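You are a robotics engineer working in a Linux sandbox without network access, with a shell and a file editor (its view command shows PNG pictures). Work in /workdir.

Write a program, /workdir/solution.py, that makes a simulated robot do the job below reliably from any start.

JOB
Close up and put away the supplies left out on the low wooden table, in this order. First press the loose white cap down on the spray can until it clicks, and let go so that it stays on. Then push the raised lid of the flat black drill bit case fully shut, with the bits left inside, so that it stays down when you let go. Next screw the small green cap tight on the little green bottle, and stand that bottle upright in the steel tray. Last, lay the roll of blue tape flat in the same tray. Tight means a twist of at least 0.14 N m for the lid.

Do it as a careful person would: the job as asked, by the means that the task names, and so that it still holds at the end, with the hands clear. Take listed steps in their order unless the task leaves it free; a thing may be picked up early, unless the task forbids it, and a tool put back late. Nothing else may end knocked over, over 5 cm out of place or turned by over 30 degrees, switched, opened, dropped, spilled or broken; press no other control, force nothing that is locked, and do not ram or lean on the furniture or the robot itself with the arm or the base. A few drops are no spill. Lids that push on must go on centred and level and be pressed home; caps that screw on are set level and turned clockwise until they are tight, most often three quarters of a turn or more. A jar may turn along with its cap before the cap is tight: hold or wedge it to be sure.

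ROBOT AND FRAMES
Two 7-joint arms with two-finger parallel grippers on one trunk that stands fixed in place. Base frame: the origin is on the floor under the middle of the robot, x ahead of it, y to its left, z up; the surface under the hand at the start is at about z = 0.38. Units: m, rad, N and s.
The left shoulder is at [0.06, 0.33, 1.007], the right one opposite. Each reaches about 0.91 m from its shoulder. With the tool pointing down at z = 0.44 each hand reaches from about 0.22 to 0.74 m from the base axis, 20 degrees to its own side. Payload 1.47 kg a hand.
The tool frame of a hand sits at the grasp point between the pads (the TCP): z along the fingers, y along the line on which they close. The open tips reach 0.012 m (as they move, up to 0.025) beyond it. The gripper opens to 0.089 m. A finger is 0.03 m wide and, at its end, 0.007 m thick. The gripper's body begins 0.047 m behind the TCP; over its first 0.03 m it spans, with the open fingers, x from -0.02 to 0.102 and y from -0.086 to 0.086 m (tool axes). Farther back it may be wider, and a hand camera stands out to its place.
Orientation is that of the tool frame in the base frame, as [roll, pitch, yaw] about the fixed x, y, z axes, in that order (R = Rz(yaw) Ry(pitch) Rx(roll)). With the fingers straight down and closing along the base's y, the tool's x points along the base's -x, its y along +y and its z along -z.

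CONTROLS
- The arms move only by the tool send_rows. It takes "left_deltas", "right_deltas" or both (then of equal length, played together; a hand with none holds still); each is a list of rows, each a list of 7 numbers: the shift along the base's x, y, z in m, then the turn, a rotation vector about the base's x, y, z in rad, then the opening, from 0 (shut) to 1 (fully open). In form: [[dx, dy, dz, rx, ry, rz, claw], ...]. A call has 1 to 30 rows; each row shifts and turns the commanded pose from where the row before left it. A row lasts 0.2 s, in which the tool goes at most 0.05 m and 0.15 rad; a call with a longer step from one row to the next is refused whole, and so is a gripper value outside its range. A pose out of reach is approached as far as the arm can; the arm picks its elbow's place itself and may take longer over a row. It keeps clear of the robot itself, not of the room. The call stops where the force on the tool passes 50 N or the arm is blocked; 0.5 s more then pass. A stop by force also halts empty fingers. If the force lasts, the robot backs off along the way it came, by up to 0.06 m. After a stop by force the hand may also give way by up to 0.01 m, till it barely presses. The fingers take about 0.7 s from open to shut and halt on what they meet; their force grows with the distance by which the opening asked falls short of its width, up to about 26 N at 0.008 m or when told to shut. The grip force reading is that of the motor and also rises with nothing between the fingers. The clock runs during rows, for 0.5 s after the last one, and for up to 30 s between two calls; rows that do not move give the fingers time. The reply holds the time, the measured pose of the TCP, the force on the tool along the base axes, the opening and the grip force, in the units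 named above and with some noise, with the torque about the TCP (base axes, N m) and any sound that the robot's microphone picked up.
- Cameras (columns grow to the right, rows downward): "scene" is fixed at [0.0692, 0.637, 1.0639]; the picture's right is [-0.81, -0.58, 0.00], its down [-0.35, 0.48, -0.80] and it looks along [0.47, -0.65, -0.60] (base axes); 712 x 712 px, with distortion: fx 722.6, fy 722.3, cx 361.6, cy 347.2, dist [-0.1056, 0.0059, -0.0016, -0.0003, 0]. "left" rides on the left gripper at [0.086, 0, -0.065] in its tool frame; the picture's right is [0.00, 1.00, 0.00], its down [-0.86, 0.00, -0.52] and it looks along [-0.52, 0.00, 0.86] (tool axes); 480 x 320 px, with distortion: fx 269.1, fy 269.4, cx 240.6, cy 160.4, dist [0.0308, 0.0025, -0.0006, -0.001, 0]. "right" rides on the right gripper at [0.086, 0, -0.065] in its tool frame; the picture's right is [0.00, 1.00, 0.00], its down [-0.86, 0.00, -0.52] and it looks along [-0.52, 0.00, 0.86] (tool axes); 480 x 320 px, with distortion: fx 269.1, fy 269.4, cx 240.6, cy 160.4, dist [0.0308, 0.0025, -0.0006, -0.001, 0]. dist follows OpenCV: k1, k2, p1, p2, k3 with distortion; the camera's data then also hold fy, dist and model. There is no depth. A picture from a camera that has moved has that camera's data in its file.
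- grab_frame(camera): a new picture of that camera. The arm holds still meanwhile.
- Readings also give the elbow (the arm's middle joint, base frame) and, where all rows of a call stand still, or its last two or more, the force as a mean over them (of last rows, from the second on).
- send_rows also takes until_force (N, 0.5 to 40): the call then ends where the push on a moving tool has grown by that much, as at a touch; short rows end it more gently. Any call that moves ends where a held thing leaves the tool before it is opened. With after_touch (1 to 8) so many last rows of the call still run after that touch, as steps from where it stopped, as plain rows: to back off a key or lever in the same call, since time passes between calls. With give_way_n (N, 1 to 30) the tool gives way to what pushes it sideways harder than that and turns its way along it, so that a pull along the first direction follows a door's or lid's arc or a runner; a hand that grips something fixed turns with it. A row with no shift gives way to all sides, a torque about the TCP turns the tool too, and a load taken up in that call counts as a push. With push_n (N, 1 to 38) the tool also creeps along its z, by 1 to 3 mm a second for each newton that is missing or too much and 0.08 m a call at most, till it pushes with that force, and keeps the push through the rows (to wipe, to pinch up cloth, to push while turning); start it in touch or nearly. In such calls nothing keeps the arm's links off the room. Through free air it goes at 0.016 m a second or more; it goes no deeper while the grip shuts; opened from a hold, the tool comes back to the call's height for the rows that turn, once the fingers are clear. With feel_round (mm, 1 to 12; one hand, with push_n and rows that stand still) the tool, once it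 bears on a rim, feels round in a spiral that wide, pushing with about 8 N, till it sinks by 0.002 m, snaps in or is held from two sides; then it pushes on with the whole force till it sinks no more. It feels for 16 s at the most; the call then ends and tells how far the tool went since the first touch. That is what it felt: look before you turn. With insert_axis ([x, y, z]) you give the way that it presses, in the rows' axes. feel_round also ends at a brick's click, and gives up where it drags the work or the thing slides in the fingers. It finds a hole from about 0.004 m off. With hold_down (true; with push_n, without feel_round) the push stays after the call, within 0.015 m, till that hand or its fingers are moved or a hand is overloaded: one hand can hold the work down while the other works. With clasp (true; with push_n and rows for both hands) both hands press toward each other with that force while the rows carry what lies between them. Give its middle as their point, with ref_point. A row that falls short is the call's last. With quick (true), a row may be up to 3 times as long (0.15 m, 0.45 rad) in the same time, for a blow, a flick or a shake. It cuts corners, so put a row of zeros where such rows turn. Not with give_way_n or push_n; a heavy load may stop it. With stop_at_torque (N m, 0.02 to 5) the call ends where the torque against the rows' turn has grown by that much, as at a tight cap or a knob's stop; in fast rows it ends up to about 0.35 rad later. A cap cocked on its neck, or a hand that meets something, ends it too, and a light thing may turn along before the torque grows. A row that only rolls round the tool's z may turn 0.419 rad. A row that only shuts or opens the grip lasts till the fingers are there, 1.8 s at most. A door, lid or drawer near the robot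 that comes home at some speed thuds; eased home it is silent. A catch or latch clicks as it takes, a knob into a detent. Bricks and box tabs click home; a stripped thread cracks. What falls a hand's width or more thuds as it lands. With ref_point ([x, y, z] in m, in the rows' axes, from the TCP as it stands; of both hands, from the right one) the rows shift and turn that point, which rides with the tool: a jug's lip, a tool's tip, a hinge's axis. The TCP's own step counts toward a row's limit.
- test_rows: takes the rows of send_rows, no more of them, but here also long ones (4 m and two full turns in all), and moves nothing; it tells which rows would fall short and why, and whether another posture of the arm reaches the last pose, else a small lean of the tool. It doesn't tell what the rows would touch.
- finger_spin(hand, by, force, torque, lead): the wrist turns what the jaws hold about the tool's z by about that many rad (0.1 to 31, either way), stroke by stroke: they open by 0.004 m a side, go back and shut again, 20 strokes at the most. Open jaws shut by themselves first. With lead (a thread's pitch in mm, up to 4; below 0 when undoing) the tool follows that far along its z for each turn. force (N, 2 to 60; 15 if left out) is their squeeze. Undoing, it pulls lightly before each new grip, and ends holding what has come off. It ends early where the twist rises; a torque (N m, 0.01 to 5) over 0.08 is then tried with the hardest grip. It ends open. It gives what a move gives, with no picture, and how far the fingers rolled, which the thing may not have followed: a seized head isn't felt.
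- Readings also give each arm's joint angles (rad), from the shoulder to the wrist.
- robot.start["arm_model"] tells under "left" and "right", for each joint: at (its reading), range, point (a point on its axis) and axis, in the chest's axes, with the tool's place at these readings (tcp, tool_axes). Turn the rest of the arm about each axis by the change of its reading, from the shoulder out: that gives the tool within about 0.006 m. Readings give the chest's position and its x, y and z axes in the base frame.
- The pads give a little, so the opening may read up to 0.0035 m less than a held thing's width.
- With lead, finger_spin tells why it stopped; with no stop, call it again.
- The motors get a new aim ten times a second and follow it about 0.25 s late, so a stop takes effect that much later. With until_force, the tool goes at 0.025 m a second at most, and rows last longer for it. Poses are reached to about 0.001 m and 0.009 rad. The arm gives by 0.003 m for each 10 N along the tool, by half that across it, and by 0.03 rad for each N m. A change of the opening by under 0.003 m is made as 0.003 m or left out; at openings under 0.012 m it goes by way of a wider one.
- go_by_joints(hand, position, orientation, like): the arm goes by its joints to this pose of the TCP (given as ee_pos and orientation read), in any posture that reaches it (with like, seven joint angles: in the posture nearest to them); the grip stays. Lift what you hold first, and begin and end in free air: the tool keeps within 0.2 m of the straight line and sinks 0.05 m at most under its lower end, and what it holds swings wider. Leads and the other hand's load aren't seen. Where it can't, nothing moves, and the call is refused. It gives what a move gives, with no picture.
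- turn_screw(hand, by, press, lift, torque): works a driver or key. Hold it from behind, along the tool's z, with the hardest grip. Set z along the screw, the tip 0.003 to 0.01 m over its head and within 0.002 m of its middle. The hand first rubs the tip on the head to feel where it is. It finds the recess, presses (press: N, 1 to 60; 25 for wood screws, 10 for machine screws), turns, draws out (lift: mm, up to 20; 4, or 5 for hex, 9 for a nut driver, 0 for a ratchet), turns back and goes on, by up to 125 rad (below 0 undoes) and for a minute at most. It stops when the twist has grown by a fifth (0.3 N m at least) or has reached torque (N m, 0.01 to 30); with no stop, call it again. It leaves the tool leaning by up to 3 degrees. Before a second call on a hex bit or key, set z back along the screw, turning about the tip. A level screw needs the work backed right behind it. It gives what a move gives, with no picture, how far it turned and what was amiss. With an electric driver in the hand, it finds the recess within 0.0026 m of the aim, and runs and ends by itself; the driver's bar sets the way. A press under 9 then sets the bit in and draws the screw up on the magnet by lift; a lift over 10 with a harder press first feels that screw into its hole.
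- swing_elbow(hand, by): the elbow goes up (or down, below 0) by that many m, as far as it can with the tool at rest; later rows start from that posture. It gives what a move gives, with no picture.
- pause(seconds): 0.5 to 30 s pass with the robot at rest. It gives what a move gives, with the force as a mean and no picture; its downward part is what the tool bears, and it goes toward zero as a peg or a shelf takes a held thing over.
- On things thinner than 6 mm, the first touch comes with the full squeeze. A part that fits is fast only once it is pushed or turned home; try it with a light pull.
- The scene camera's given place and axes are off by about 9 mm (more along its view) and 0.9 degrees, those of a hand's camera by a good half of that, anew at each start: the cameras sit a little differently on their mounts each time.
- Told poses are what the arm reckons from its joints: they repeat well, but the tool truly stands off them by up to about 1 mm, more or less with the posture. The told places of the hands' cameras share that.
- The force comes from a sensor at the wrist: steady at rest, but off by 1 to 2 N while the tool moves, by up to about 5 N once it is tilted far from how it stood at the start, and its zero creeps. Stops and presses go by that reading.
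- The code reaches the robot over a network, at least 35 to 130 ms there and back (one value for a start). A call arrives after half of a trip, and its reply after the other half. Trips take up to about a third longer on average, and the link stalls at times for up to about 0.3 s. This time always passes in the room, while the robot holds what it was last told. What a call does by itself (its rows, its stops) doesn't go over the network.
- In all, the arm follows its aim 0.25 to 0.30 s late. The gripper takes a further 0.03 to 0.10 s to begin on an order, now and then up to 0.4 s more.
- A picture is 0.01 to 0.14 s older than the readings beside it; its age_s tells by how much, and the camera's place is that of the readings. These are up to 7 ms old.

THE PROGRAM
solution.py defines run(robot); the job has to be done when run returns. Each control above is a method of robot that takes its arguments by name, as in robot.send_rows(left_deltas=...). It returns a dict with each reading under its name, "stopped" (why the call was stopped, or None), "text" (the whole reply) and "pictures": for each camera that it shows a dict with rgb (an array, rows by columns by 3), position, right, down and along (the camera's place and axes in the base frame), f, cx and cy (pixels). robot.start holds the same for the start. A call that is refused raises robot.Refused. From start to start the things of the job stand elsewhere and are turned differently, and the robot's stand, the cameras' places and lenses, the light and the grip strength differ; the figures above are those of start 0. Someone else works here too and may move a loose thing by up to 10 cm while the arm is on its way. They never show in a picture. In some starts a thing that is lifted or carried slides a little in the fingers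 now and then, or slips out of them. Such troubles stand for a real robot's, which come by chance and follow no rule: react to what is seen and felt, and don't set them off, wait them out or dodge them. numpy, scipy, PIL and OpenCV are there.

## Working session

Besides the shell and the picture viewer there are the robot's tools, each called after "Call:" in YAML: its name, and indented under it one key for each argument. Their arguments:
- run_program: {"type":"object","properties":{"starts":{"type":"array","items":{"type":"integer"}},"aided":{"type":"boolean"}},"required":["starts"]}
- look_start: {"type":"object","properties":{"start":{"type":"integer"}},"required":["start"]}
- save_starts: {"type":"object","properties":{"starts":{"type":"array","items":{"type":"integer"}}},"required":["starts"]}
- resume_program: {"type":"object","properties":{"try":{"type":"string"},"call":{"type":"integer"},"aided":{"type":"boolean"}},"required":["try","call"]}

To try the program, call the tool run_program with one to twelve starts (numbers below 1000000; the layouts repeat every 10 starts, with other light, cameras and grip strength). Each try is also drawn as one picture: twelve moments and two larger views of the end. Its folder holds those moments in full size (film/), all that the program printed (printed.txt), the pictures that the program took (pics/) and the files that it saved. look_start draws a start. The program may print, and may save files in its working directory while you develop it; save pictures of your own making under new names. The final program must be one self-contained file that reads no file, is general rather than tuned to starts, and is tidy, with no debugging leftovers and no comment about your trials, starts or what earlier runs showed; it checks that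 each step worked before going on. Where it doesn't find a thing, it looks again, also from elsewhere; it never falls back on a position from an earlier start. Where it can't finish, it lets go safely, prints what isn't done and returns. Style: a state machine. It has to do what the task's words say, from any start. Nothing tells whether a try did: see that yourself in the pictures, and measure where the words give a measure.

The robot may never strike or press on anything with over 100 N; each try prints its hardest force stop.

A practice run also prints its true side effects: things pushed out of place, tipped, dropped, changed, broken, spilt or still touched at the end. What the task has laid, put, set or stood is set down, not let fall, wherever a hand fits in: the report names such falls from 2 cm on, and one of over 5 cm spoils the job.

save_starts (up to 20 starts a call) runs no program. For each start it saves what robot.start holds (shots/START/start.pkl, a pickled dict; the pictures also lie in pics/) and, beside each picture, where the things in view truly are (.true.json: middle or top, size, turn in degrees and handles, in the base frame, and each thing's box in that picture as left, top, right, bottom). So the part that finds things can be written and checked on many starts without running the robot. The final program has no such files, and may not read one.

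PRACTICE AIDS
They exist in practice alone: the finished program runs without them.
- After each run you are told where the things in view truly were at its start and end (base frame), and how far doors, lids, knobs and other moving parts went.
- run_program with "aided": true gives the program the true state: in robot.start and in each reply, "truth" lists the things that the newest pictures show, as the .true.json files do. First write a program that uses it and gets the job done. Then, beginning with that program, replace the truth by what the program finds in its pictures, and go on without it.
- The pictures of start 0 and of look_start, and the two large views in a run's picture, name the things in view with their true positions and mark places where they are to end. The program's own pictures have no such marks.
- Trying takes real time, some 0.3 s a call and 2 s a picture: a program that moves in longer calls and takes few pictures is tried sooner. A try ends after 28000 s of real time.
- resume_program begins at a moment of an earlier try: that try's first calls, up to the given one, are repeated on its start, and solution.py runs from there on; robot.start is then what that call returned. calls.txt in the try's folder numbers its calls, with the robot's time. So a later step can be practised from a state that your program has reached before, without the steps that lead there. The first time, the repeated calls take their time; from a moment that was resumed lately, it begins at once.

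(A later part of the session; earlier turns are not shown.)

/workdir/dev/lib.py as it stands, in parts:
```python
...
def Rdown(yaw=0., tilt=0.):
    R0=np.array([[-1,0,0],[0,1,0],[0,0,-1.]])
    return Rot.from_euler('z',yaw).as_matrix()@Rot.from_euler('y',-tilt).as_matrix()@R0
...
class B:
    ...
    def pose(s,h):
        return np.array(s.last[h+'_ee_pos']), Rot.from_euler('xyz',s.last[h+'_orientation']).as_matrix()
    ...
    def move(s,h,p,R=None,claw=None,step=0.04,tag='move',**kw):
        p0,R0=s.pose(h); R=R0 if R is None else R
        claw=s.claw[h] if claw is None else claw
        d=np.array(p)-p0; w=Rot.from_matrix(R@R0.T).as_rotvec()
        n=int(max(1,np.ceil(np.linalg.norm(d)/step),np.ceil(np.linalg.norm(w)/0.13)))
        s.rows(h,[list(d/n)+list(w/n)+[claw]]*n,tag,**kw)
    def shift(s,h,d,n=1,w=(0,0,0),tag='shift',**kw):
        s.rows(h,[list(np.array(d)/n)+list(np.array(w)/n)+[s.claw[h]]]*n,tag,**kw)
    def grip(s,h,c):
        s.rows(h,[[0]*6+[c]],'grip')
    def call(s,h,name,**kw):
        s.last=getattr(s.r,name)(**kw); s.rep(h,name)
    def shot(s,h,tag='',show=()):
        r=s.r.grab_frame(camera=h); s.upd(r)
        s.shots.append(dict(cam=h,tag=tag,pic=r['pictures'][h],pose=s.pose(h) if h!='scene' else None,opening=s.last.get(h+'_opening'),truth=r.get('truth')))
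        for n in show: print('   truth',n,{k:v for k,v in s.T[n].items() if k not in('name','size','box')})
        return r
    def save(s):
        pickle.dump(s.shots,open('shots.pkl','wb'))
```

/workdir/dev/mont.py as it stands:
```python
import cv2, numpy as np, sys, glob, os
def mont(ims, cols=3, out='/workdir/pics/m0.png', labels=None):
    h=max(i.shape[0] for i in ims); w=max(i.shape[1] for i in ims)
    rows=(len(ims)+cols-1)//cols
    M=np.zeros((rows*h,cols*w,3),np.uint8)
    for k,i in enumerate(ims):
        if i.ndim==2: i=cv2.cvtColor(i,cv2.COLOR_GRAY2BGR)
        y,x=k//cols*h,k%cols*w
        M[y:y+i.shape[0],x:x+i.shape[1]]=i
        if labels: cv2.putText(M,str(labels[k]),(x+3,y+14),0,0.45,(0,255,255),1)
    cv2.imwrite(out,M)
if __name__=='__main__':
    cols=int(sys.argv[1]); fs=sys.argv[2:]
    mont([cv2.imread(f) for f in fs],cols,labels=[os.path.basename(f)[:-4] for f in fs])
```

```bash
cd /workdir; cut -c1-260 runs/003_start5/printed.txt | grep -v "drill bit case {" | sed -e "s/'handles.*'pivot/ pivot/" | head -46; cd runs/003_start5/pics; ls | grep png | tr '\n' ' '
```

```text
move l t 1.2 [0.4498, 0.3504, 0.7502] [-3.138, 0.0, -3.142] F [0.1, 0.2, 0.0] T [-0.02, 0.0, 0.01] o 0.0889 0.0 []
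move r t 2.8 [0.2801, -0.1201, 0.6501] [3.136, 0.002, 2.71] F [0.3, -0.1, -0.2] T [0.02, 0.05, -0.01] o 0.0889 0.1 []
move r t 4.3 [0.2802, -0.12, 0.4699] [-3.138, -0.005, 2.714] F [0.3, 0.0, 0.3] T [0.0, 0.04, 0.0] o 0.0889 0.0 []
move r t 5.3 [0.2797, -0.1201, 0.4203] [3.14, 0.0, 2.712] F [0.2, -0.3, 0.4] T [0.03, 0.02, -0.01] o 0.0889 0.2 []
grip r t 6.9 [0.2796, -0.1193, 0.4208] [3.14, 0.0, 2.714] F [0.0, -0.1, 0.2] T [0.01, 0.0, -0.01] o 0.0597 19.4 ['left_mean force: [-0.34, 0.29, -0.31]', 'right_mean force: [-0.04, -0.24, 0.9]']
   truth wcap {'centre': [0.28, -0.119, 0.406], 'yaw': -90.0, 'tilt': 0, 'foot_top_z': [0.38, 0.432]}
move r t 9.5 [0.2806, -0.1193, 0.6499] [3.14, 0.002, 2.714] F [-0.1, -0.2, 0.2] T [0.03, -0.02, 0.0] o 0.0597 18.7 []
   truth wcap {'centre': [0.281, -0.119, 0.635], 'yaw': -90.0, 'tilt': 0, 'foot_top_z': [0.609, 0.66]}
move r t 12.7 [0.5971, -0.0237, 0.6494] [-3.138, -0.002, 2.705] F [-0.1, 0.0, -0.3] T [-0.01, -0.01, 0.0] o 0.0597 18.8 []
   truth wcap {'centre': [0.598, -0.024, 0.635], 'yaw': -90.0, 'tilt': 0, 'foot_top_z': [0.609, 0.66]}
move r t 13.7 [0.5965, -0.0235, 0.6103] [-3.14, 0.0, 2.714] F [0.1, -0.3, -0.4] T [0.04, -0.01, 0.02] o 0.0636 22.1 []
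   truth wcap {'centre': [0.597, -0.023, 0.595], 'yaw': -90.0, 'tilt': 0, 'foot_top_z': [0.569, 0.621]}
shift r t 17.2 [0.5966, -0.0234, 0.5675] [-3.142, 0.002, 2.714] F [-0.4, 0.2, 0.1] T [0.01, 0.0, 0.0] o 0.0659 21.2 ["stopped in row 14 (right hand): the force on the tool changed by as much as was asked; the commanded pose now lies on the row's line, as far a
   truth wcap {'centre': [0.597, -0.023, 0.554], 'yaw': -90.0, 'tilt': 0, 'foot_top_z': [0.528, 0.58]}
   truth spray can {'centre': [0.597, -0.023, 0.469], 'yaw': -78.0, 'tilt': 0, 'foot_top_z': [0.38, 0.559]}
shift r t 18.2 [0.5969, -0.0232, 0.5674] [-3.142, 0.002, 2.714] F [-1.6, -0.7, 3.8] T [0.0, 0.06, 0.0] o 0.0659 21.0 []
shift r t 19.2 [0.597, -0.023, 0.5674] [-3.142, 0.002, 2.714] F [-2.2, -1.2, 6.8] T [-0.05, 0.09, 0.0] o 0.0659 21.4 []
shift r t 20.2 [0.5981, -0.0224, 0.5674] [-3.142, 0.002, 2.714] F [-3.0, -1.6, 10.1] T [-0.08, 0.12, 0.0] o 0.0659 20.8 []
shift r t 21.1 [0.5982, -0.0226, 0.5665] [-3.142, 0.002, 2.714] F [-3.6, -1.4, 11.8] T [-0.12, 0.15, -0.01] o 0.0659 21.0 ['heard: snap']
shift r t 22.1 [0.599, -0.0219, 0.5665] [3.142, 0.003, 2.714] F [-4.0, -1.9, 14.9] T [-0.15, 0.16, -0.02] o 0.0659 20.9 []
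shift r t 23.1 [0.6006, -0.0217, 0.5661] [3.14, 0.007, 2.712] F [-3.9, -2.2, 17.2] T [-0.16, 0.17, -0.03] o 0.0659 20.8 []
shift r t 24.0 [0.6009, -0.0217, 0.5651] [3.14, 0.009, 2.712] F [-4.1, -2.3, 17.7] T [-0.2, 0.1, -0.03] o 0.0659 20.6 []
shift r t 25.0 [0.6, -0.0218, 0.5627] [3.14, 0.007, 2.712] F [-4.1, -2.6, 17.3] T [-0.17, 0.13, -0.02] o 0.0659 21.1 []
   truth wcap {'centre': [0.6, -0.021, 0.553], 'yaw': -90.0, 'tilt': 1, 'foot_top_z': [0.527, 0.58]}
   truth spray can {'centre': [0.599, -0.022, 0.47], 'yaw': -78.0, 'tilt': 1, 'foot_top_z': [0.38, 0.56]}
grip r t 26.5 [0.5999, -0.022, 0.5628] [3.138, 0.009, 2.714] F [0.0, 0.2, 0.1] T [-0.04, 0.0, 0.0] o 0.0889 0.0 ['left_mean force: [-0.1, 0.3, -0.08]', 'right_mean force: [-0.17, 0.16, 0.16]']
move r t 27.8 [0.5933, -0.025, 0.6392] [-3.138, -0.007, 2.712] F [-0.1, 0.0, 0.1] T [0.01, -0.01, -0.01] o 0.0889 0.2 []
   truth wcap {'centre': [0.598, -0.023, 0.553], 'yaw': -90.0, 'tilt': 0, 'foot_top_z': [0.527, 0.579]}
move r t 31.3 [0.3514, -0.2988, 0.7198] [3.141, -0.002, 2.712] F [-0.1, 0.2, -0.1] T [-0.04, -0.01, 0.0] o 0.0889 0.0 []
move l t 33.4 [0.5388, 0.08, 0.6786] [3.14, 0.002, -3.136] F [0.3, 0.2, -0.2] T [-0.02, 0.02, 0.0] o 0.0 16.7 []
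move l t 35.2 [0.5768, 0.0798, 0.5004] [-3.141, -0.002, 3.137] F [-0.1, 0.1, -0.1] T [-0.02, -0.01, 0.0] o 0.0 17.0 []
move l t 36.8 [0.5801, 0.0794, 0.4665] [-3.141, 0.0, 3.137] F [-0.1, -0.2, 0.1] T [0.02, -0.01, 0.0] o 0.0 17.2 []
   truth drill bit case lid {'centre': [0.545, 0.06, 0.428],  pivot': [0.538, 0.06, 0.4], 'now': 100.0, 'shut_open': [0.0, 120.0]}
move l t 38.9 [0.5555, 0.0804, 0.4692] [3.142, -0.004, -3.138] F [0.3, 0.0, 0.1] T [0.0, 0.01, 0.0] o 0.0 15.4 []
   truth drill bit case lid {'centre': [0.539, 0.06, 0.429],  pivot': [0.538, 0.06, 0.4], 'now': 86.8, 'shut_open': [0.0, 120.0]}
move l t 40.0 [0.5445, 0.0805, 0.4692] [3.14, 0.005, 3.14] F [0.4, 0.5, -0.1] T [-0.07, 0.05, 0.0] o 0.0 17.1 []
   truth drill bit case lid {'centre': [0.532, 0.06, 0.429],  pivot': [0.537, 0.06, 0.4], 'now': 73.5, 'shut_open': [0.0, 120.0]}
move l t 41.0 [0.5348, 0.0792, 0.4665] [-3.14, -0.002, -3.135] F [-0.1, -0.1, -0.1] T [0.02, -0.01, 0.0] o 0.0 16.4 []
   truth drill bit case lid {'centre': [0.525, 0.06, 0.427],  pivot': [0.537, 0.06, 0.4], 'now': 59.5, 'shut_open': [0.0, 120.0]}
move l t 42.5 [0.5238, 0.0802, 0.4594] [-3.14, -0.004, 3.14] F [0.2, 0.2, 0.2] T [-0.02, 0.03, 0.0] o 0.0 16.9 []
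   truth drill bit case lid {'centre': [0.518, 0.06, 0.422],  pivot': [0.537, 0.06, 0.4], 'now': 43.8, 'shut_open': [0.0, 120.0]}
move l t 43.7 [0.5156, 0.0799, 0.4508] [3.14, 0.005, 3.14] F [-0.3, 0.3, 0.1] T [-0.04, -0.04, 0.0] o 0.0 17.3 []
   truth drill bit case lid {'centre': [0.513, 0.06, 0.416],  pivot': [0.537, 0.06, 0.4], 'now': 28.2, 'shut_open': [0.0, 120.0]}
move l t 44.7 [0.5107, 0.0803, 0.4412] [3.14, 0.005, 3.138] F [-0.5, 0.3, -0.2] T [-0.05, -0.08, 0.0] o 0.0 17.2 []
   truth drill bit case lid {'centre': [0.51, 0.06, 0.41],  pivot': [0.537, 0.06, 0.4], 'now': 14.6, 'shut_open': [0.0, 120.0]}
shift l t 46.8 [0.5105, 0.0804, 0.43] [3.14, 0.005, 3.14] F [0.0, 0.0, 0.6] T [-0.01, 0.0, 0.0] o 0.0 14.5 ['heard: thud', "stopped in row 7 (left hand): the force on the tool changed by as much as was asked; the commanded pose now lies on the row's line, as f
000_left.png 000_right.png 000_scene.png 004_right.png 007_right.png 009_right.png 011_right.png 014_right.png 015_scene.png 017_right.png 019_right.png 030_right.png 033_right.png 034_scene.png 039_left.png 041_left.png 044_left.png 046_left.png 048_left.png 050_left.png 052_left.png 055_left.png 057_left.png 066_left.png 067_scene.png 069_left.png 
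```

```bash
cd /workdir/runs/003_start5/pics; python3 /workdir/dev/mont.py 3 007_right.png 009_right.png 014_right.png 017_right.png 019_right.png 033_right.png 041_left.png 066_left.png 069_left.png
```

```text
(no output)
```

View /workdir/pics/m0.png

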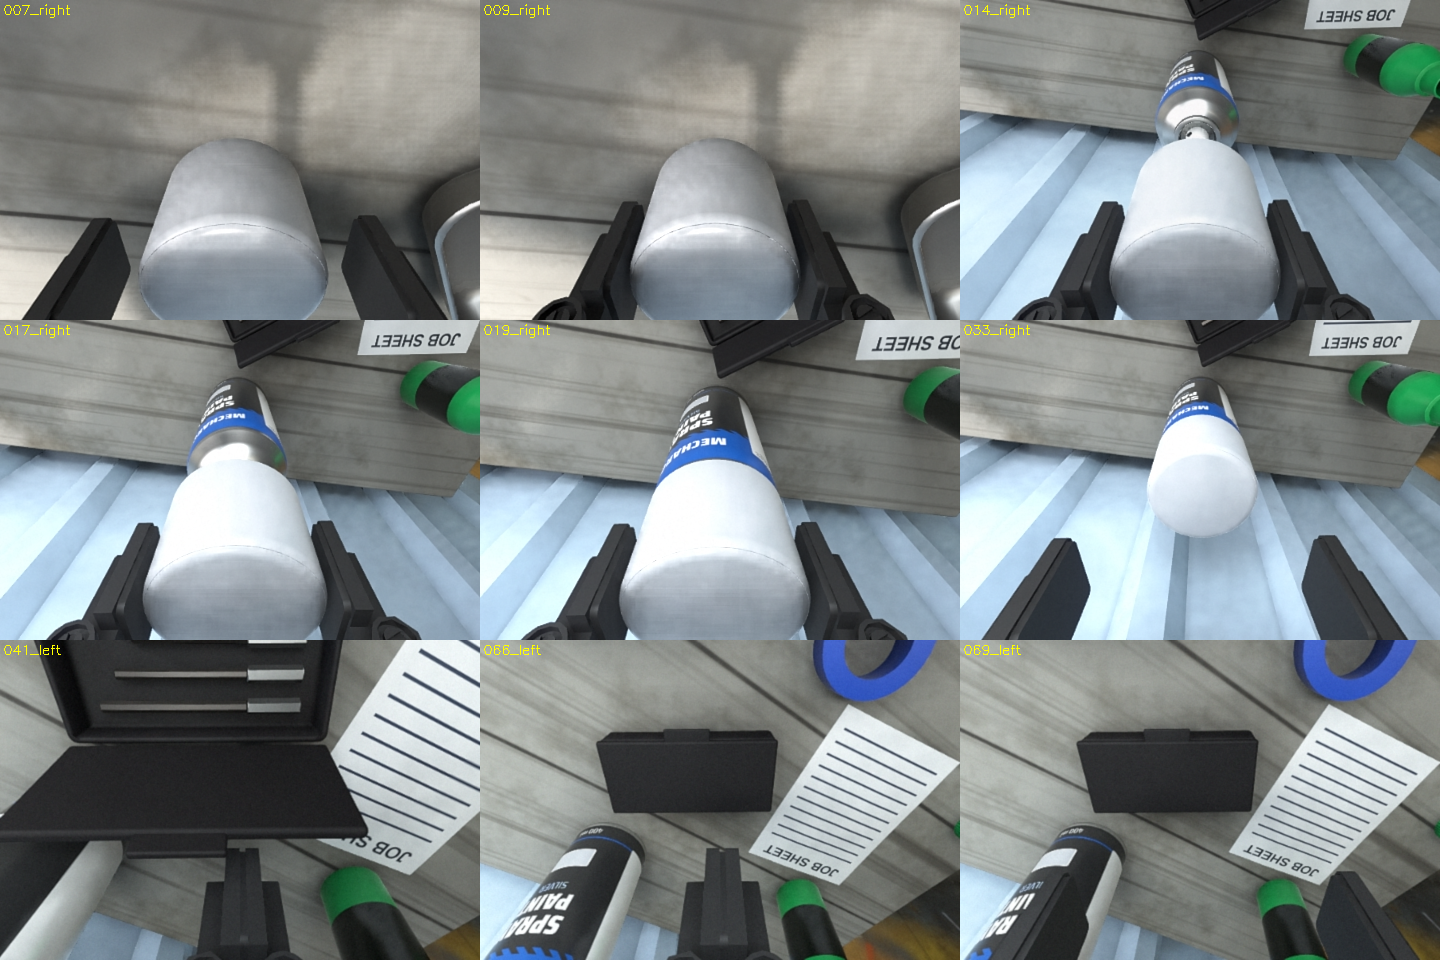

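```bash
cd /workdir; cat > solution.py <<'EOF'
import sys; sys.path.insert(0,'/workdir/dev')
from lib import *
def run(robot):
    b=B(robot)
    try: go(b)
    finally: b.save()
def go(b):
    T=b.T; h='left'
    b.shot('scene'); b.shot('left')
    g=np.array([0.57,0.3]); c=np.array([0.656,0.16])
    R=Rdown(0)
    b.move(h,[g[0]-0.05,g[1],0.6],R,claw=0.55)
    b.move(h,[g[0],g[1],0.45],R); b.move(h,[g[0],g[1],0.45],R)
    b.move(h,[g[0],g[1],0.4085],R,step=0.01); b.shot(h)
    b.grip(h,0); b.shot(h,show=['gcap'])
    b.move(h,[g[0],g[1],0.58],R); b.shot(h,show=['gcap'])
    R=Rdown(0.6)
    b.move(h,[c[0],c[1],0.58],R); b.shot(h,show=['gcap']); 
    b.move(h,[c[0],c[1],0.545],R,step=0.01); b.move(h,[c[0],c[1],0.545],R);b.shot(h,show=['gcap','empty oil bottle']); b.shot('scene')
    b.shift(h,[0,0,-0.03],n=30,until_force=2); b.shot(h,show=['gcap','empty oil bottle'])
    b.shift(h,[0,0,0],n=4,push_n=5); b.shot(h,show=['gcap','empty oil bottle'])
    for i in range(2):
        b.shift(h,[0,0,0],w=[0,0,-0.5],n=4,push_n=8); b.shot(h,show=['gcap','empty oil bottle'])
    b.call(h,'finger_spin',hand=h,by=8,force=30,torque=0.2,lead=2.5); b.shot(h,show=['gcap','empty oil bottle'])
    b.call(h,'finger_spin',hand=h,by=4,force=30,torque=0.2,lead=2.5); b.shot(h,show=['gcap','empty oil bottle'])
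    b.shift(h,[0,0,0.06],n=5); b.shot(h,show=['gcap','empty oil bottle']); b.shot('scene')
EOF
```

```text
(no output)
```

Call:
resume_program:
  try: "003_start5"
  call: 61
  aided: true

```text
start 5: the program ran to its end; ended at 139 s after 32 calls; force stops 0; side effects: green bottle/cap is still touched; picture: runs/004_start5/film.png
truly, at the start (base frame, m): spray can middle [0.597, -0.023, 0.469], turned -78.0 degrees; drill bit case lid middle [0.545, 0.06, 0.428], turned to 100.0 degrees (shut 0.0, open 120.0); empty oil bottle middle [0.656, 0.16, 0.444], turned 107.0 degrees; bolt dish top [0.356, 0.036, 0.384], turned 92.0 degrees; insulating tape middle [0.43, 0.17, 0.389], turned -90.0 degrees; lid middle [0.28, -0.12, 0.406], turned -90.0 degrees; box bolt middle [0.317, -0.006, 0.39], turned 57.0 degrees; parts tray middle [0.356, 0.036, 0.392], turned 92.0 degrees; lid middle [0.57, 0.3, 0.388], turned -90.0 degrees; drill bit case middle [0.51, 0.06, 0.39], turned -90.0 degrees; drill bit middle [0.524, 0.06, 0.387], turned -90.0 degrees; drill bit middle [0.51, 0.065, 0.387], turned -90.0 degrees; job sheet middle [0.556, 0.185, 0.381], its own corners [[0.511, 0.264, 0.38], [0.466, 0.169, 0.381], [0.601, 0.107, 0.38], [0.645, 0.202, 0.38]], 100% lying open; box bolt middle [0.314, 0.044, 0.39], turned 57.0 degrees; drill bit middle [0.496, 0.07, 0.387], turned -90.0 degrees
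truly, at the end (base frame, m): spray can middle [0.598, -0.023, 0.469], turned -78.0 degrees; drill bit case lid middle [0.511, 0.059, 0.403], turned to -0.0 degrees (shut 0.0, open 120.0); empty oil bottle middle [0.658, 0.16, 0.501], turned 134.0 degrees; bolt dish top [0.356, 0.036, 0.384], turned 92.0 degrees; insulating tape middle [0.43, 0.17, 0.389], turned -90.0 degrees; lid middle [0.658, 0.16, 0.563], turned -81.0 degrees; lid middle [0.598, -0.023, 0.553], turned -90.0 degrees; job sheet middle [0.556, 0.185, 0.381], its own corners [[0.511, 0.264, 0.38], [0.466, 0.169, 0.381], [0.601, 0.107, 0.38], [0.645, 0.202, 0.38]], 100% lying open; drill bit case middle [0.512, 0.059, 0.39], turned -90.0 degrees; parts tray middle [0.356, 0.036, 0.392], turned 92.0 degrees; box bolt middle [0.314, 0.044, 0.39], turned 57.0 degrees; box bolt middle [0.317, -0.006, 0.39], turned 57.0 degrees
truly, parts that move: drill bit case lid turns from 0 (shut) to 120 (open) degrees: 100 at the start, -0 to 100 on the way, -0 at the end
0, 'tilt': 0, 'foot_top_z': [0.498, 0.515]}
   truth empty oil bottle {'centre': [0.657, 0.16, 0.444], 'yaw': 107.0, 'tilt': 0, 'foot_top_z': [0.38, 0.508]}
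shift l t 78.3 [0.6568, 0.1598, 0.5264] [3.138, -0.002, -2.545] F [-0.9, 0.3, 4.5] T [0.02, 0.08, 0.0] o 0.0277 20.7 ['left_mean force: [-1.16, 0.35, 4.12]', 'right_mean force: [-0.02, -0.03, -0.03]']
   truth gcap {'centre': [0.658, 0.16, 0.506], 'yaw': -56.0, 'tilt': 0, 'foot_top_z': [0.498, 0.514]}
   truth empty oil bottle {'centre': [0.658, 0.16, 0.444], 'yaw': 107.0, 'tilt': 0, 'foot_top_z': [0.38, 0.508]}
shift l t 79.8 [0.6575, 0.1592, 0.5262] [3.133, 0.002, -3.042] F [-1.5, 0.7, 7.7] T [0.04, 0.1, 0.01] o 0.0277 20.9 []
   truth gcap {'centre': [0.659, 0.159, 0.506], 'yaw': -84.0, 'tilt': 0, 'foot_top_z': [0.498, 0.514]}
   truth empty oil bottle {'centre': [0.658, 0.16, 0.444], 'yaw': 105.0, 'tilt': 0, 'foot_top_z': [0.38, 0.508]}
shift l t 81.2 [0.6585, 0.1592, 0.5256] [3.133, 0.002, 2.74] F [-1.1, 0.9, 8.4] T [0.01, 0.13, 0.01] o 0.0277 20.7 []
   truth gcap {'centre': [0.659, 0.159, 0.506], 'yaw': -113.0, 'tilt': 0, 'foot_top_z': [0.498, 0.514]}
   truth empty oil bottle {'centre': [0.659, 0.159, 0.444], 'yaw': 102.0, 'tilt': 0, 'foot_top_z': [0.38, 0.508]}
finger_spin l t 119.5 [0.6601, 0.1601, 0.5251] [3.137, 0.007, -2.122] F [0.2, -0.1, 0.0] T [0.02, 0.03, 0.0] o 0.0417 0.0 ['left_mean force: [0.09, -0.04, 0.26]', 'right_mean force: [-0.07, -0.04, 0.07]', 'fingers rolled: 7.994', 'strokes: 4']
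   truth gcap {'centre': [0.659, 0.163, 0.506], 'yaw': 148.0, 'tilt': 0, 'foot_top_z': [0.498, 0.514]}
   truth empty oil bottle {'centre': [0.659, 0.163, 0.444], 'yaw': 4.0, 'tilt': 0, 'foot_top_z': [0.38, 0.508]}
finger_spin l t 137.3 [0.658, 0.16, 0.5251] [3.133, 0.002, -2.966] F [-0.2, 0.0, 0.1] T [0.0, -0.03, 0.0] o 0.0417 0.1 ['left_mean force: [-0.3, 0.05, 0.09]', 'right_mean force: [-0.05, 0.04, 0.1]', 'fingers rolled: 3.997', 'strokes: 2']
   truth gcap {'centre': [0.657, 0.161, 0.506], 'yaw': -81.0, 'tilt': 0, 'foot_top_z': [0.498, 0.514]}
   truth empty oil bottle {'centre': [0.657, 0.161, 0.444], 'yaw': 134.0, 'tilt': 0, 'foot_top_z': [0.38, 0.508]}
shift l t 139.1 [0.6579, 0.1606, 0.5852] [3.136, -0.004, -2.965] F [-0.1, 0.1, -0.2] T [-0.03, -0.02, 0.0] o 0.0277 21.0 []
   truth gcap {'centre': [0.658, 0.161, 0.563], 'yaw': -81.0, 'tilt': 0, 'foot_top_z': [0.555, 0.571]}
   truth empty oil bottle {'centre': [0.658, 0.161, 0.501], 'yaw': 134.0, 'tilt': 0, 'foot_top_z': [0.437, 0.565]}
```

```bash
cd /workdir; cut -c1-360 runs/004_start5/printed.txt | head -17; cd runs/004_start5/pics;  python3 /workdir/dev/mont.py 3 $(ls *left.png | sed -n '3,8p'); python3 -c "
import cv2,glob
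f=sorted(glob.glob('*scene.png')); print(f)
import numpy as np
a=[cv2.imread(x) for x in f[-2:]]
cv2.imwrite('/workdir/pics/m1.png',np.hstack(a))"
```

```text
move l t 58.2 [0.5196, 0.3003, 0.5999] [3.136, 0.0, 3.14] F [-0.1, 0.2, 0.0] T [-0.03, -0.02, 0.0] o 0.0488 0.1 []
move l t 60.4 [0.5709, 0.3, 0.4505] [-3.138, -0.002, -3.141] F [-0.1, 0.0, -0.1] T [0.0, -0.01, 0.0] o 0.0488 0.2 []
move l t 61.2 [0.5707, 0.3001, 0.4503] [-3.14, 0.005, -3.14] F [0.1, 0.2, 0.2] T [-0.02, -0.01, 0.01] o 0.0488 0.0 []
move l t 63.6 [0.5689, 0.2997, 0.4079] [3.135, 0.0, 3.14] F [-0.2, 0.4, 0.2] T [-0.06, -0.03, -0.01] o 0.0488 0.0 []
grip l t 64.8 [0.569, 0.2997, 0.408] [3.135, 0.0, 3.14] F [-0.3, 0.4, 0.1] T [-0.06, -0.04, 0.0] o 0.0277 20.6 ['left_mean force: [-0.25, 0.33, 0.16]', 'right_mean force: [-0.08, 0.2, -0.02]']
   truth gcap {'centre': [0.57, 0.3, 0.388], 'yaw': -90.0, 'tilt': 0, 'foot_top_z': [0.38, 0.396]}
move l t 66.6 [0.5696, 0.3008, 0.58] [-3.14, -0.004, -3.141] F [-0.1, 0.2, 0.0] T [-0.02, -0.02, -0.01] o 0.0277 21.3 []
   truth gcap {'centre': [0.571, 0.301, 0.56], 'yaw': -90.0, 'tilt': 0, 'foot_top_z': [0.552, 0.568]}
move l t 69.0 [0.6569, 0.1603, 0.5798] [-3.136, 0.004, -2.539] F [0.1, 0.3, -0.3] T [-0.04, 0.02, -0.01] o 0.0277 20.7 []
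   truth gcap {'centre': [0.658, 0.161, 0.56], 'yaw': -55.0, 'tilt': 1, 'foot_top_z': [0.551, 0.568]}
move l t 71.2 [0.6561, 0.1594, 0.545] [-3.14, 0.0, -2.539] F [-0.3, 0.0, -0.2] T [0.0, -0.05, -0.01] o 0.0277 20.9 []
move l t 71.9 [0.6561, 0.1593, 0.545] [-3.14, 0.0, -2.539] F [-0.4, -0.1, -0.2] T [0.02, -0.06, -0.01] o 0.0277 21.4 []
   truth gcap {'centre': [0.657, 0.16, 0.525], 'yaw': -55.0, 'tilt': 0, 'foot_top_z': [0.517, 0.533]}
   truth empty oil bottle {'centre': [0.656, 0.16, 0.444], 'yaw': 107.0, 'tilt': 0, 'foot_top_z': [0.38, 0.508]}
shift l t 76.9 [0.6559, 0.1599, 0.5266] [-3.14, -0.002, -2.539] F [-0.5, 0.1, 0.5] T [-0.01, -0.05, 0.0] o 0.0277 20.6 ["stopped in row 21 (left hand): the force on the tool changed by as much as was asked; the commanded pose now lies on the row's line, as far along as the tool got"]
   truth gcap {'centre': [0.657, 0.161, 0.507], 'yaw': -55.0, 'tilt': 0, 'foot_top_z': [0.498, 0.515]}
   truth empty oil bottle {'centre': [0.657, 0.16, 0.444], 'yaw': 107.0, 'tilt': 0, 'foot_top_z': [0.38, 0.508]}
['072_scene.png', '091_scene.png', '109_scene.png']
```

View /workdir/pics/m0.png

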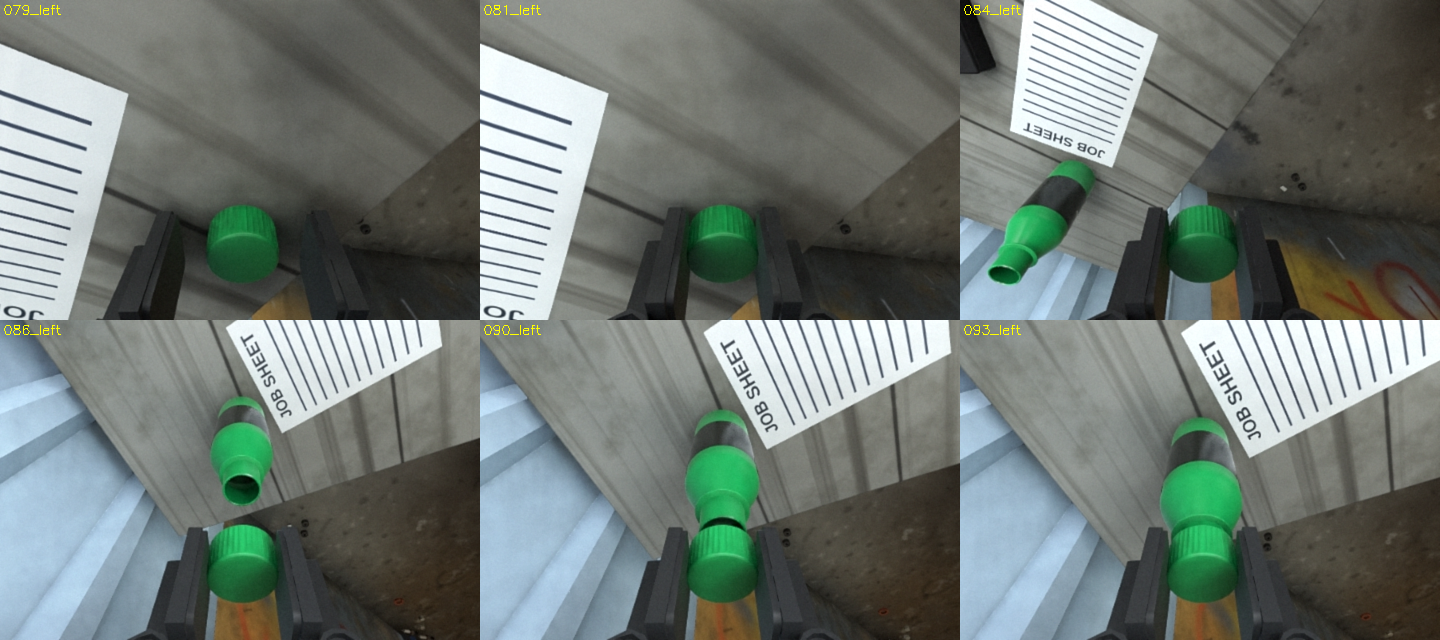

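View /workdir/pics/m1.png

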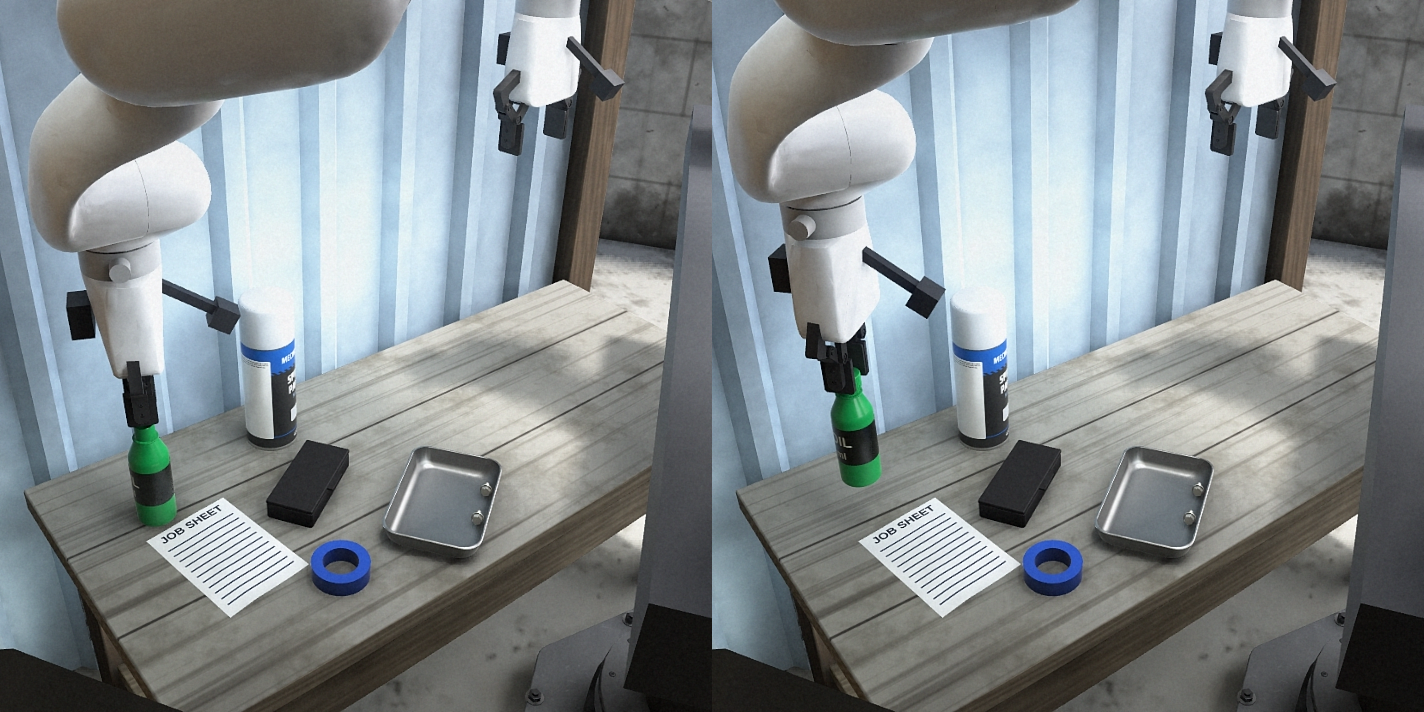

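```bash
cd /workdir; sed -n '74,86p' runs/004_start5/calls.txt | tr '\n' ';'; cat > solution.py <<'EOF'
import sys; sys.path.insert(0,'/workdir/dev')
from lib import *
def run(robot):
    b=B(robot)
    try: go(b)
    finally: b.save()
def go(b):
    T=b.T; h='left'; b.claw[h]=0
    for k in range(4):
        b.claw[h]=0.5; b.grip(h,0.5)
        b.shift(h,[0,0,0.0],w=[0,0,1.6],n=12)
        b.grip(h,0)
        for i in range(2):
            b.shift(h,[0,0,0],w=[0,0,-0.8],n=8,push_n=18,stop_at_torque=0.25); b.shot(h,show=['gcap','empty oil bottle'])
EOF
```

```text
74 69.0 s grab_frame;75 71.2 s send_rows;76 71.9 s send_rows;77 72.0 s grab_frame;78 72.0 s grab_frame;79 76.9 s send_rows;80 77.0 s grab_frame;81 78.3 s send_rows;82 78.4 s grab_frame;83 79.8 s send_rows;84 79.8 s grab_frame;85 81.2 s send_rows;86 81.3 s grab_frame;
```

Call:
resume_program:
  try: "004_start5"
  call: 86
  aided: true

```text
start 5: the program ran to its end; ended at 122 s after 28 calls; force stops 0; side effects: green bottle/cap is still touched; green bottle is still touched; picture: runs/005_start5/film.png
truly, at the start (base frame, m): spray can middle [0.597, -0.023, 0.469], turned -78.0 degrees; drill bit case lid middle [0.545, 0.06, 0.428], turned to 100.0 degrees (shut 0.0, open 120.0); empty oil bottle middle [0.656, 0.16, 0.444], turned 107.0 degrees; bolt dish top [0.356, 0.036, 0.384], turned 92.0 degrees; insulating tape middle [0.43, 0.17, 0.389], turned -90.0 degrees; lid middle [0.28, -0.12, 0.406], turned -90.0 degrees; box bolt middle [0.317, -0.006, 0.39], turned 57.0 degrees; parts tray middle [0.356, 0.036, 0.392], turned 92.0 degrees; lid middle [0.57, 0.3, 0.388], turned -90.0 degrees; drill bit case middle [0.51, 0.06, 0.39], turned -90.0 degrees; drill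 bit middle [0.524, 0.06, 0.387], turned -90.0 degrees; drill bit middle [0.51, 0.065, 0.387], turned -90.0 degrees; job sheet middle [0.556, 0.185, 0.381], its own corners [[0.511, 0.264, 0.38], [0.466, 0.169, 0.381], [0.601, 0.107, 0.38], [0.645, 0.202, 0.38]], 100% lying open; box bolt middle [0.314, 0.044, 0.39], turned 57.0 degrees; drill bit middle [0.496, 0.07, 0.387], turned -90.0 degrees
truly, at the end (base frame, m): spray can middle [0.598, -0.023, 0.469], turned -78.0 degrees; drill bit case lid middle [0.511, 0.059, 0.403], turned to -0.0 degrees (shut 0.0, open 120.0); empty oil bottle middle [0.703, 0.166, 0.446], turned -100.0 degrees; bolt dish top [0.356, 0.036, 0.384], turned 92.0 degrees; insulating tape middle [0.43, 0.17, 0.389], turned -90.0 degrees; job sheet middle [0.556, 0.185, 0.381], its own corners [[0.511, 0.264, 0.38], [0.466, 0.169, 0.381], [0.601, 0.107, 0.38], [0.645, 0.202, 0.38]], 100% lying open; drill bit case middle [0.512, 0.059, 0.39], turned -90.0 degrees; lid middle [0.598, -0.023, 0.553], turned -90.0 degrees; parts tray middle [0.356, 0.036, 0.392], turned 92.0 degrees; box bolt middle [0.314, 0.044, 0.39], turned 57.0 degrees; box bolt middle [0.317, -0.006, 0.39], turned 57.0 degrees
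truly, parts that move: drill bit case lid turns from 0 (shut) to 120 (open) degrees: 100 at the start, -0 to 100 on the way, -0 at the end
497, 0.513]}
   truth empty oil bottle {'centre': [0.664, 0.157, 0.444], 'yaw': -8.0, 'tilt': 0, 'foot_top_z': [0.38, 0.508]}
grip l t 101.3 [0.6639, 0.1568, 0.5068] [-3.14, 0.012, 2.74] F [-0.4, 0.2, -0.1] T [-0.04, -0.05, -0.01] o 0.0441 0.1 ['left_mean force: [-0.14, 0.24, 0.31]', 'right_mean force: [-0.22, 0.04, 0.31]']
shift l t 104.3 [0.6553, 0.1596, 0.4935] [3.14, -0.004, -1.943] F [-0.3, 0.1, 0.3] T [-0.02, -0.05, 0.0] o 0.0445 0.0 []
grip l t 105.2 [0.6555, 0.1598, 0.4938] [3.14, -0.002, -1.944] F [0.0, 0.1, 0.2] T [0.0, -0.04, 0.0] o 0.0394 20.8 ['left_mean force: [-0.23, 0.06, 0.28]', 'right_mean force: [-0.24, 0.03, 0.38]']
shift l t 108.2 [0.6645, 0.1613, 0.4933] [-3.141, 0.016, -2.74] F [-1.1, 2.7, 17.6] T [0.27, -0.12, 0.04] o 0.0394 20.4 []
   truth gcap {'centre': [0.676, 0.166, 0.505], 'yaw': 40.0, 'tilt': 0, 'foot_top_z': [0.497, 0.513]}
   truth empty oil bottle {'centre': [0.676, 0.166, 0.444], 'yaw': -39.0, 'tilt': 0, 'foot_top_z': [0.38, 0.508]}
shift l t 110.6 [0.6661, 0.1598, 0.4936] [3.135, 0.028, 2.746] F [1.9, 0.8, 16.8] T [-0.12, -0.28, 0.03] o 0.0394 20.9 []
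   truth gcap {'centre': [0.677, 0.155, 0.505], 'yaw': -5.0, 'tilt': 1, 'foot_top_z': [0.497, 0.514]}
   truth empty oil bottle {'centre': [0.678, 0.155, 0.444], 'yaw': -85.0, 'tilt': 1, 'foot_top_z': [0.38, 0.509]}
grip l t 112.2 [0.6663, 0.1599, 0.4927] [3.136, 0.028, 2.747] F [-0.1, 0.1, 0.1] T [-0.01, -0.01, 0.0] o 0.0441 0.0 ['left_mean force: [-0.1, -0.03, 0.14]', 'right_mean force: [-0.29, 0.06, 0.2]']
shift l t 115.1 [0.6551, 0.16, 0.479] [3.14, -0.004, -1.941] F [0.1, 0.1, 0.1] T [-0.03, 0.02, 0.0] o 0.0441 0.0 []
grip l t 116.3 [0.6551, 0.16, 0.479] [3.14, -0.004, -1.941] F [-0.1, 0.0, 0.2] T [0.0, -0.02, 0.0] o 0.0 15.9 ['left_mean force: [-0.07, 0.06, 0.11]', 'right_mean force: [-0.28, 0.03, 0.18]']
shift l t 118.5 [0.6552, 0.1595, 0.4317] [3.138, -0.002, -2.744] F [0.2, -0.2, 0.4] T [0.03, 0.01, 0.0] o 0.0 16.4 []
   truth gcap {'centre': [0.693, 0.182, 0.505], 'yaw': -2.0, 'tilt': 0, 'foot_top_z': [0.497, 0.513]}
   truth empty oil bottle {'centre': [0.693, 0.181, 0.444], 'yaw': -82.0, 'tilt': 0, 'foot_top_z': [0.38, 0.508]}
shift l t 121.5 [0.6636, 0.1597, 0.4297] [3.124, 0.023, 2.744] F [-4.0, 1.6, 16.7] T [0.18, -0.48, 0.07] o 0.0 16.2 []
   truth gcap {'centre': [0.706, 0.151, 0.505], 'yaw': -37.0, 'tilt': 15, 'foot_top_z': [0.492, 0.517]}
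   truth empty oil bottle {'centre': [0.703, 0.166, 0.446], 'yaw': -100.0, 'tilt': 15, 'foot_top_z': [0.376, 0.515]}
```

```bash
cd /workdir; cut -c1-330 $(ls -d runs/* | tail -1)/printed.txt | grep -v ^grip | head -20
```

```text
shift l t 83.8 [0.6563, 0.16, 0.5206] [-3.141, -0.004, -1.946] F [-0.1, 0.2, -0.3] T [-0.04, -0.01, 0.0] o 0.0445 0.2 []
shift l t 87.1 [0.6604, 0.1576, 0.5192] [3.14, 0.002, -2.744] F [-2.5, 0.7, 17.9] T [-0.06, 0.23, 0.0] o 0.0277 21.5 []
   truth gcap {'centre': [0.661, 0.158, 0.506], 'yaw': -148.0, 'tilt': 1, 'foot_top_z': [0.497, 0.514]}
   truth empty oil bottle {'centre': [0.66, 0.158, 0.444], 'yaw': 89.0, 'tilt': 1, 'foot_top_z': [0.379, 0.508]}
shift l t 89.3 [0.6616, 0.1576, 0.5187] [-3.141, 0.005, 2.744] F [-1.8, 0.3, 17.3] T [-0.08, 0.18, 0.02] o 0.0277 21.4 []
   truth gcap {'centre': [0.662, 0.157, 0.505], 'yaw': 166.0, 'tilt': 1, 'foot_top_z': [0.497, 0.513]}
   truth empty oil bottle {'centre': [0.661, 0.158, 0.444], 'yaw': 86.0, 'tilt': 1, 'foot_top_z': [0.379, 0.508]}
shift l t 94.0 [0.6559, 0.1601, 0.5062] [3.136, -0.005, -1.944] F [-0.1, 0.3, -0.3] T [-0.04, -0.01, 0.0] o 0.0445 0.1 []
shift l t 97.6 [0.6639, 0.1579, 0.5074] [-3.131, 0.005, -2.737] F [0.2, -1.2, 17.9] T [-0.09, -0.03, 0.09] o 0.0281 20.8 []
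   truth gcap {'centre': [0.664, 0.158, 0.505], 'yaw': 118.0, 'tilt': 0, 'foot_top_z': [0.497, 0.513]}
   truth empty oil bottle {'centre': [0.664, 0.158, 0.444], 'yaw': 38.0, 'tilt': 0, 'foot_top_z': [0.38, 0.508]}
shift l t 99.8 [0.6635, 0.1572, 0.5072] [-3.14, 0.016, 2.744] F [-0.1, -1.2, 19.0] T [-0.14, -0.07, 0.12] o 0.0281 21.2 []
   truth gcap {'centre': [0.663, 0.157, 0.505], 'yaw': 72.0, 'tilt': 0, 'foot_top_z': [0.497, 0.513]}
   truth empty oil bottle {'centre': [0.664, 0.157, 0.444], 'yaw': -8.0, 'tilt': 0, 'foot_top_z': [0.38, 0.508]}
shift l t 104.3 [0.6553, 0.1596, 0.4935] [3.14, -0.004, -1.943] F [-0.3, 0.1, 0.3] T [-0.02, -0.05, 0.0] o 0.0445 0.0 []
shift l t 108.2 [0.6645, 0.1613, 0.4933] [-3.141, 0.016, -2.74] F [-1.1, 2.7, 17.6] T [0.27, -0.12, 0.04] o 0.0394 20.4 []
   truth gcap {'centre': [0.676, 0.166, 0.505], 'yaw': 40.0, 'tilt': 0, 'foot_top_z': [0.497, 0.513]}
   truth empty oil bottle {'centre': [0.676, 0.166, 0.444], 'yaw': -39.0, 'tilt': 0, 'foot_top_z': [0.38, 0.508]}
shift l t 110.6 [0.6661, 0.1598, 0.4936] [3.135, 0.028, 2.746] F [1.9, 0.8, 16.8] T [-0.12, -0.28, 0.03] o 0.0394 20.9 []
   truth gcap {'centre': [0.677, 0.155, 0.505], 'yaw': -5.0, 'tilt': 1, 'foot_top_z': [0.497, 0.514]}
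```

```bash
cd /workdir; cat > solution.py <<'EOF'
import sys; sys.path.insert(0,'/workdir/dev')
from lib import *
def run(robot):
    b=B(robot)
    try: go(b)
    finally: b.save()
def go(b):
    h='left'
    def sc(tag):
        b.shot('scene',tag); b.shots[-1]['pose']=b.pose(h)
    b.move(h,[0.47,0.05,0.70],Rdown(0)); sc('side')
    b.move(h,[0.47,0.05,0.70],Rdown(1.57)); sc('open')
    b.grip(h,0.5); sc('half')
    b.grip(h,0.0); sc('shut')
EOF
cat > dev/geo.py <<'EOF'
import numpy as np, cv2
def proj(pic,P):
    P=np.asarray(P,float); d=P-np.array(pic['position'])
    x=d@np.array(pic['right']); y=d@np.array(pic['down']); z=d@np.array(pic['along'])
    x=x/z; y=y/z; k1,k2,p1,p2,k3=pic['dist']; r2=x*x+y*y; g=1+k1*r2+k2*r2*r2+k3*r2**3
    xd=x*g+2*p1*x*y+p2*(r2+2*x*x); yd=y*g+p1*(r2+2*y*y)+2*p2*x*y
    return np.stack([pic['f']*xd+pic['cx'],pic['fy']*yd+pic['cy']],-1)
def rect(pic,o,ex,ey,nx,ny,step):
    i,j=np.meshgrid(np.arange(nx),np.arange(ny))
    P=o+i[...,None]*step*np.array(ex)+j[...,None]*step*np.array(ey)
    uv=proj(pic,P).astype(np.float32)
    return cv2.remap(pic['rgb'][...,::-1].copy(),uv[...,0],uv[...,1],cv2.INTER_LINEAR)
EOF
```

```text
(no output)
```

Call:
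run_program:
  starts: [8]

```text
start 8: the program ran to its end; ended at 7 s after 8 calls; force stops 0; side effects: none; picture: runs/006_start8/film.png
truly, at the start (base frame, m): spray can middle [0.598, -0.285, 0.469], turned -28.0 degrees; drill bit case lid middle [0.545, -0.19, 0.428], turned to 100.0 degrees (shut 0.0, open 120.0); empty oil bottle middle [0.726, -0.116, 0.444], turned 1.0 degrees; bolt dish top [0.361, -0.234, 0.384], turned 147.0 degrees; insulating tape middle [0.395, -0.079, 0.389], turned -22.0 degrees; lid middle [0.28, -0.37, 0.406], turned -90.0 degrees; box bolt middle [0.372, -0.291, 0.39], turned 112.0 degrees; box bolt middle [0.331, -0.263, 0.39], turned 112.0 degrees; parts tray middle [0.361, -0.234, 0.392], turned 147.0 degrees; lid middle [0.57, 0.05, 0.388], turned -90.0 degrees; job sheet middle [0.556, -0.065, 0.381], its own corners [[0.511, 0.014, 0.38], [0.466, -0.081, 0.381], [0.6, -0.143, 0.38], [0.645, -0.048, 0.38]], 100% lying open
truly, at the end (base frame, m): spray can middle [0.598, -0.285, 0.469], turned -28.0 degrees; drill bit case lid middle [0.545, -0.19, 0.428], turned to 100.0 degrees (shut 0.0, open 120.0); empty oil bottle middle [0.726, -0.116, 0.444], turned 1.0 degrees; bolt dish top [0.361, -0.234, 0.384], turned 147.0 degrees; insulating tape middle [0.395, -0.079, 0.389], turned -22.0 degrees; lid middle [0.57, 0.05, 0.388], turned -90.0 degrees; job sheet middle [0.556, -0.065, 0.381], its own corners [[0.511, 0.014, 0.38], [0.466, -0.081, 0.381], [0.6, -0.143, 0.38], [0.645, -0.048, 0.38]], 100% lying open; lid middle [0.28, -0.37, 0.406], turned -90.0 degrees; drill bit middle [0.496, -0.18, 0.387], turned -90.0 degrees; drill bit middle [0.51, -0.185, 0.387], turned -90.0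 degrees; box bolt middle [0.372, -0.291, 0.39], turned 112.0 degrees; drill bit middle [0.524, -0.19, 0.387], turned -90.0 degrees; drill bit case middle [0.51, -0.19, 0.39], turned -90.0 degrees; box bolt middle [0.331, -0.263, 0.39], turned 112.0 degrees; parts tray middle [0.361, -0.234, 0.392], turned 147.0 degrees
truly, parts that move: drill bit case lid turns from 0 (shut) to 120 (open) degrees: 100 at the start, 100 to 100 on the way, 100 at the end
move l t 1.2 [0.4699, 0.0497, 0.7005] [-3.141, -0.002, 3.14] F [-0.3, 0.0, 0.3] T [0.0, -0.05, 0.0] o 0.0888 0.1 []
move l t 4.5 [0.4703, 0.0499, 0.7003] [3.14, -0.002, -1.566] F [-0.1, -0.1, 0.1] T [0.0, -0.01, 0.0] o 0.0888 0.0 []
grip l t 6.0 [0.4707, 0.0501, 0.7001] [3.14, -0.002, -1.567] F [-0.1, 0.1, 0.1] T [-0.02, -0.01, 0.0] o 0.044 0.0 ['left_mean force: [-0.1, 0.12, -0.04]', 'right_mean force: [0.14, 0.02, -0.16]']
grip l t 7.3 [0.4707, 0.0501, 0.7001] [3.14, -0.002, -1.567] F [-0.2, 0.1, 0.0] T [-0.02, -0.04, 0.01] o 0.0 23.1 ['left_mean force: [-0.12, 0.1, -0.05]', 'right_mean force: [0.12, 0.04, -0.18]']
```

```bash
cd /workdir; cat > dev/t1.py <<'EOF'
import sys,pickle,glob; sys.path.insert(0,'/workdir/dev')
from geo import *; from mont import mont
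S=pickle.load(open(sorted(glob.glob('runs/*'))[-1]+'/shots.pkl','rb'))
ims=[]
for s in S:
    p,R=s['pose']; ex=R[:,0] if s['tag']=='side' else R[:,1]
    st=0.0007; nx=360; ny=540
    im=rect(s['pic'],p-ex*0.126-R[:,2]*0.336,ex,R[:,2],nx,ny,st)
    im=np.clip((im/255.)**0.6*255,0,255).astype(np.uint8)
    for a in np.arange(-0.12,0.121,0.02):
        x=int((a+0.126)/st); cv2.line(im,(x,0),(x,ny),(0,255,255) if abs(a)<1e-6 else (0,160,0),1); cv2.putText(im,f'{a*100:.0f}',(x-8,ny-4),0,0.35,(0,0,255),1)
    for a in np.arange(-0.32,0.03,0.02):
        y=int((a+0.336)/st); cv2.line(im,(0,y),(nx,y),(0,255,255) if abs(a)<1e-6 else (0,160,0),1); cv2.putText(im,f'{a*100:.0f}',(0,y),0,0.35,(0,0,255),1)
    ims.append(im)
mont(ims,4)
EOF
python3 dev/t1.py
```

```text
(no output)
```

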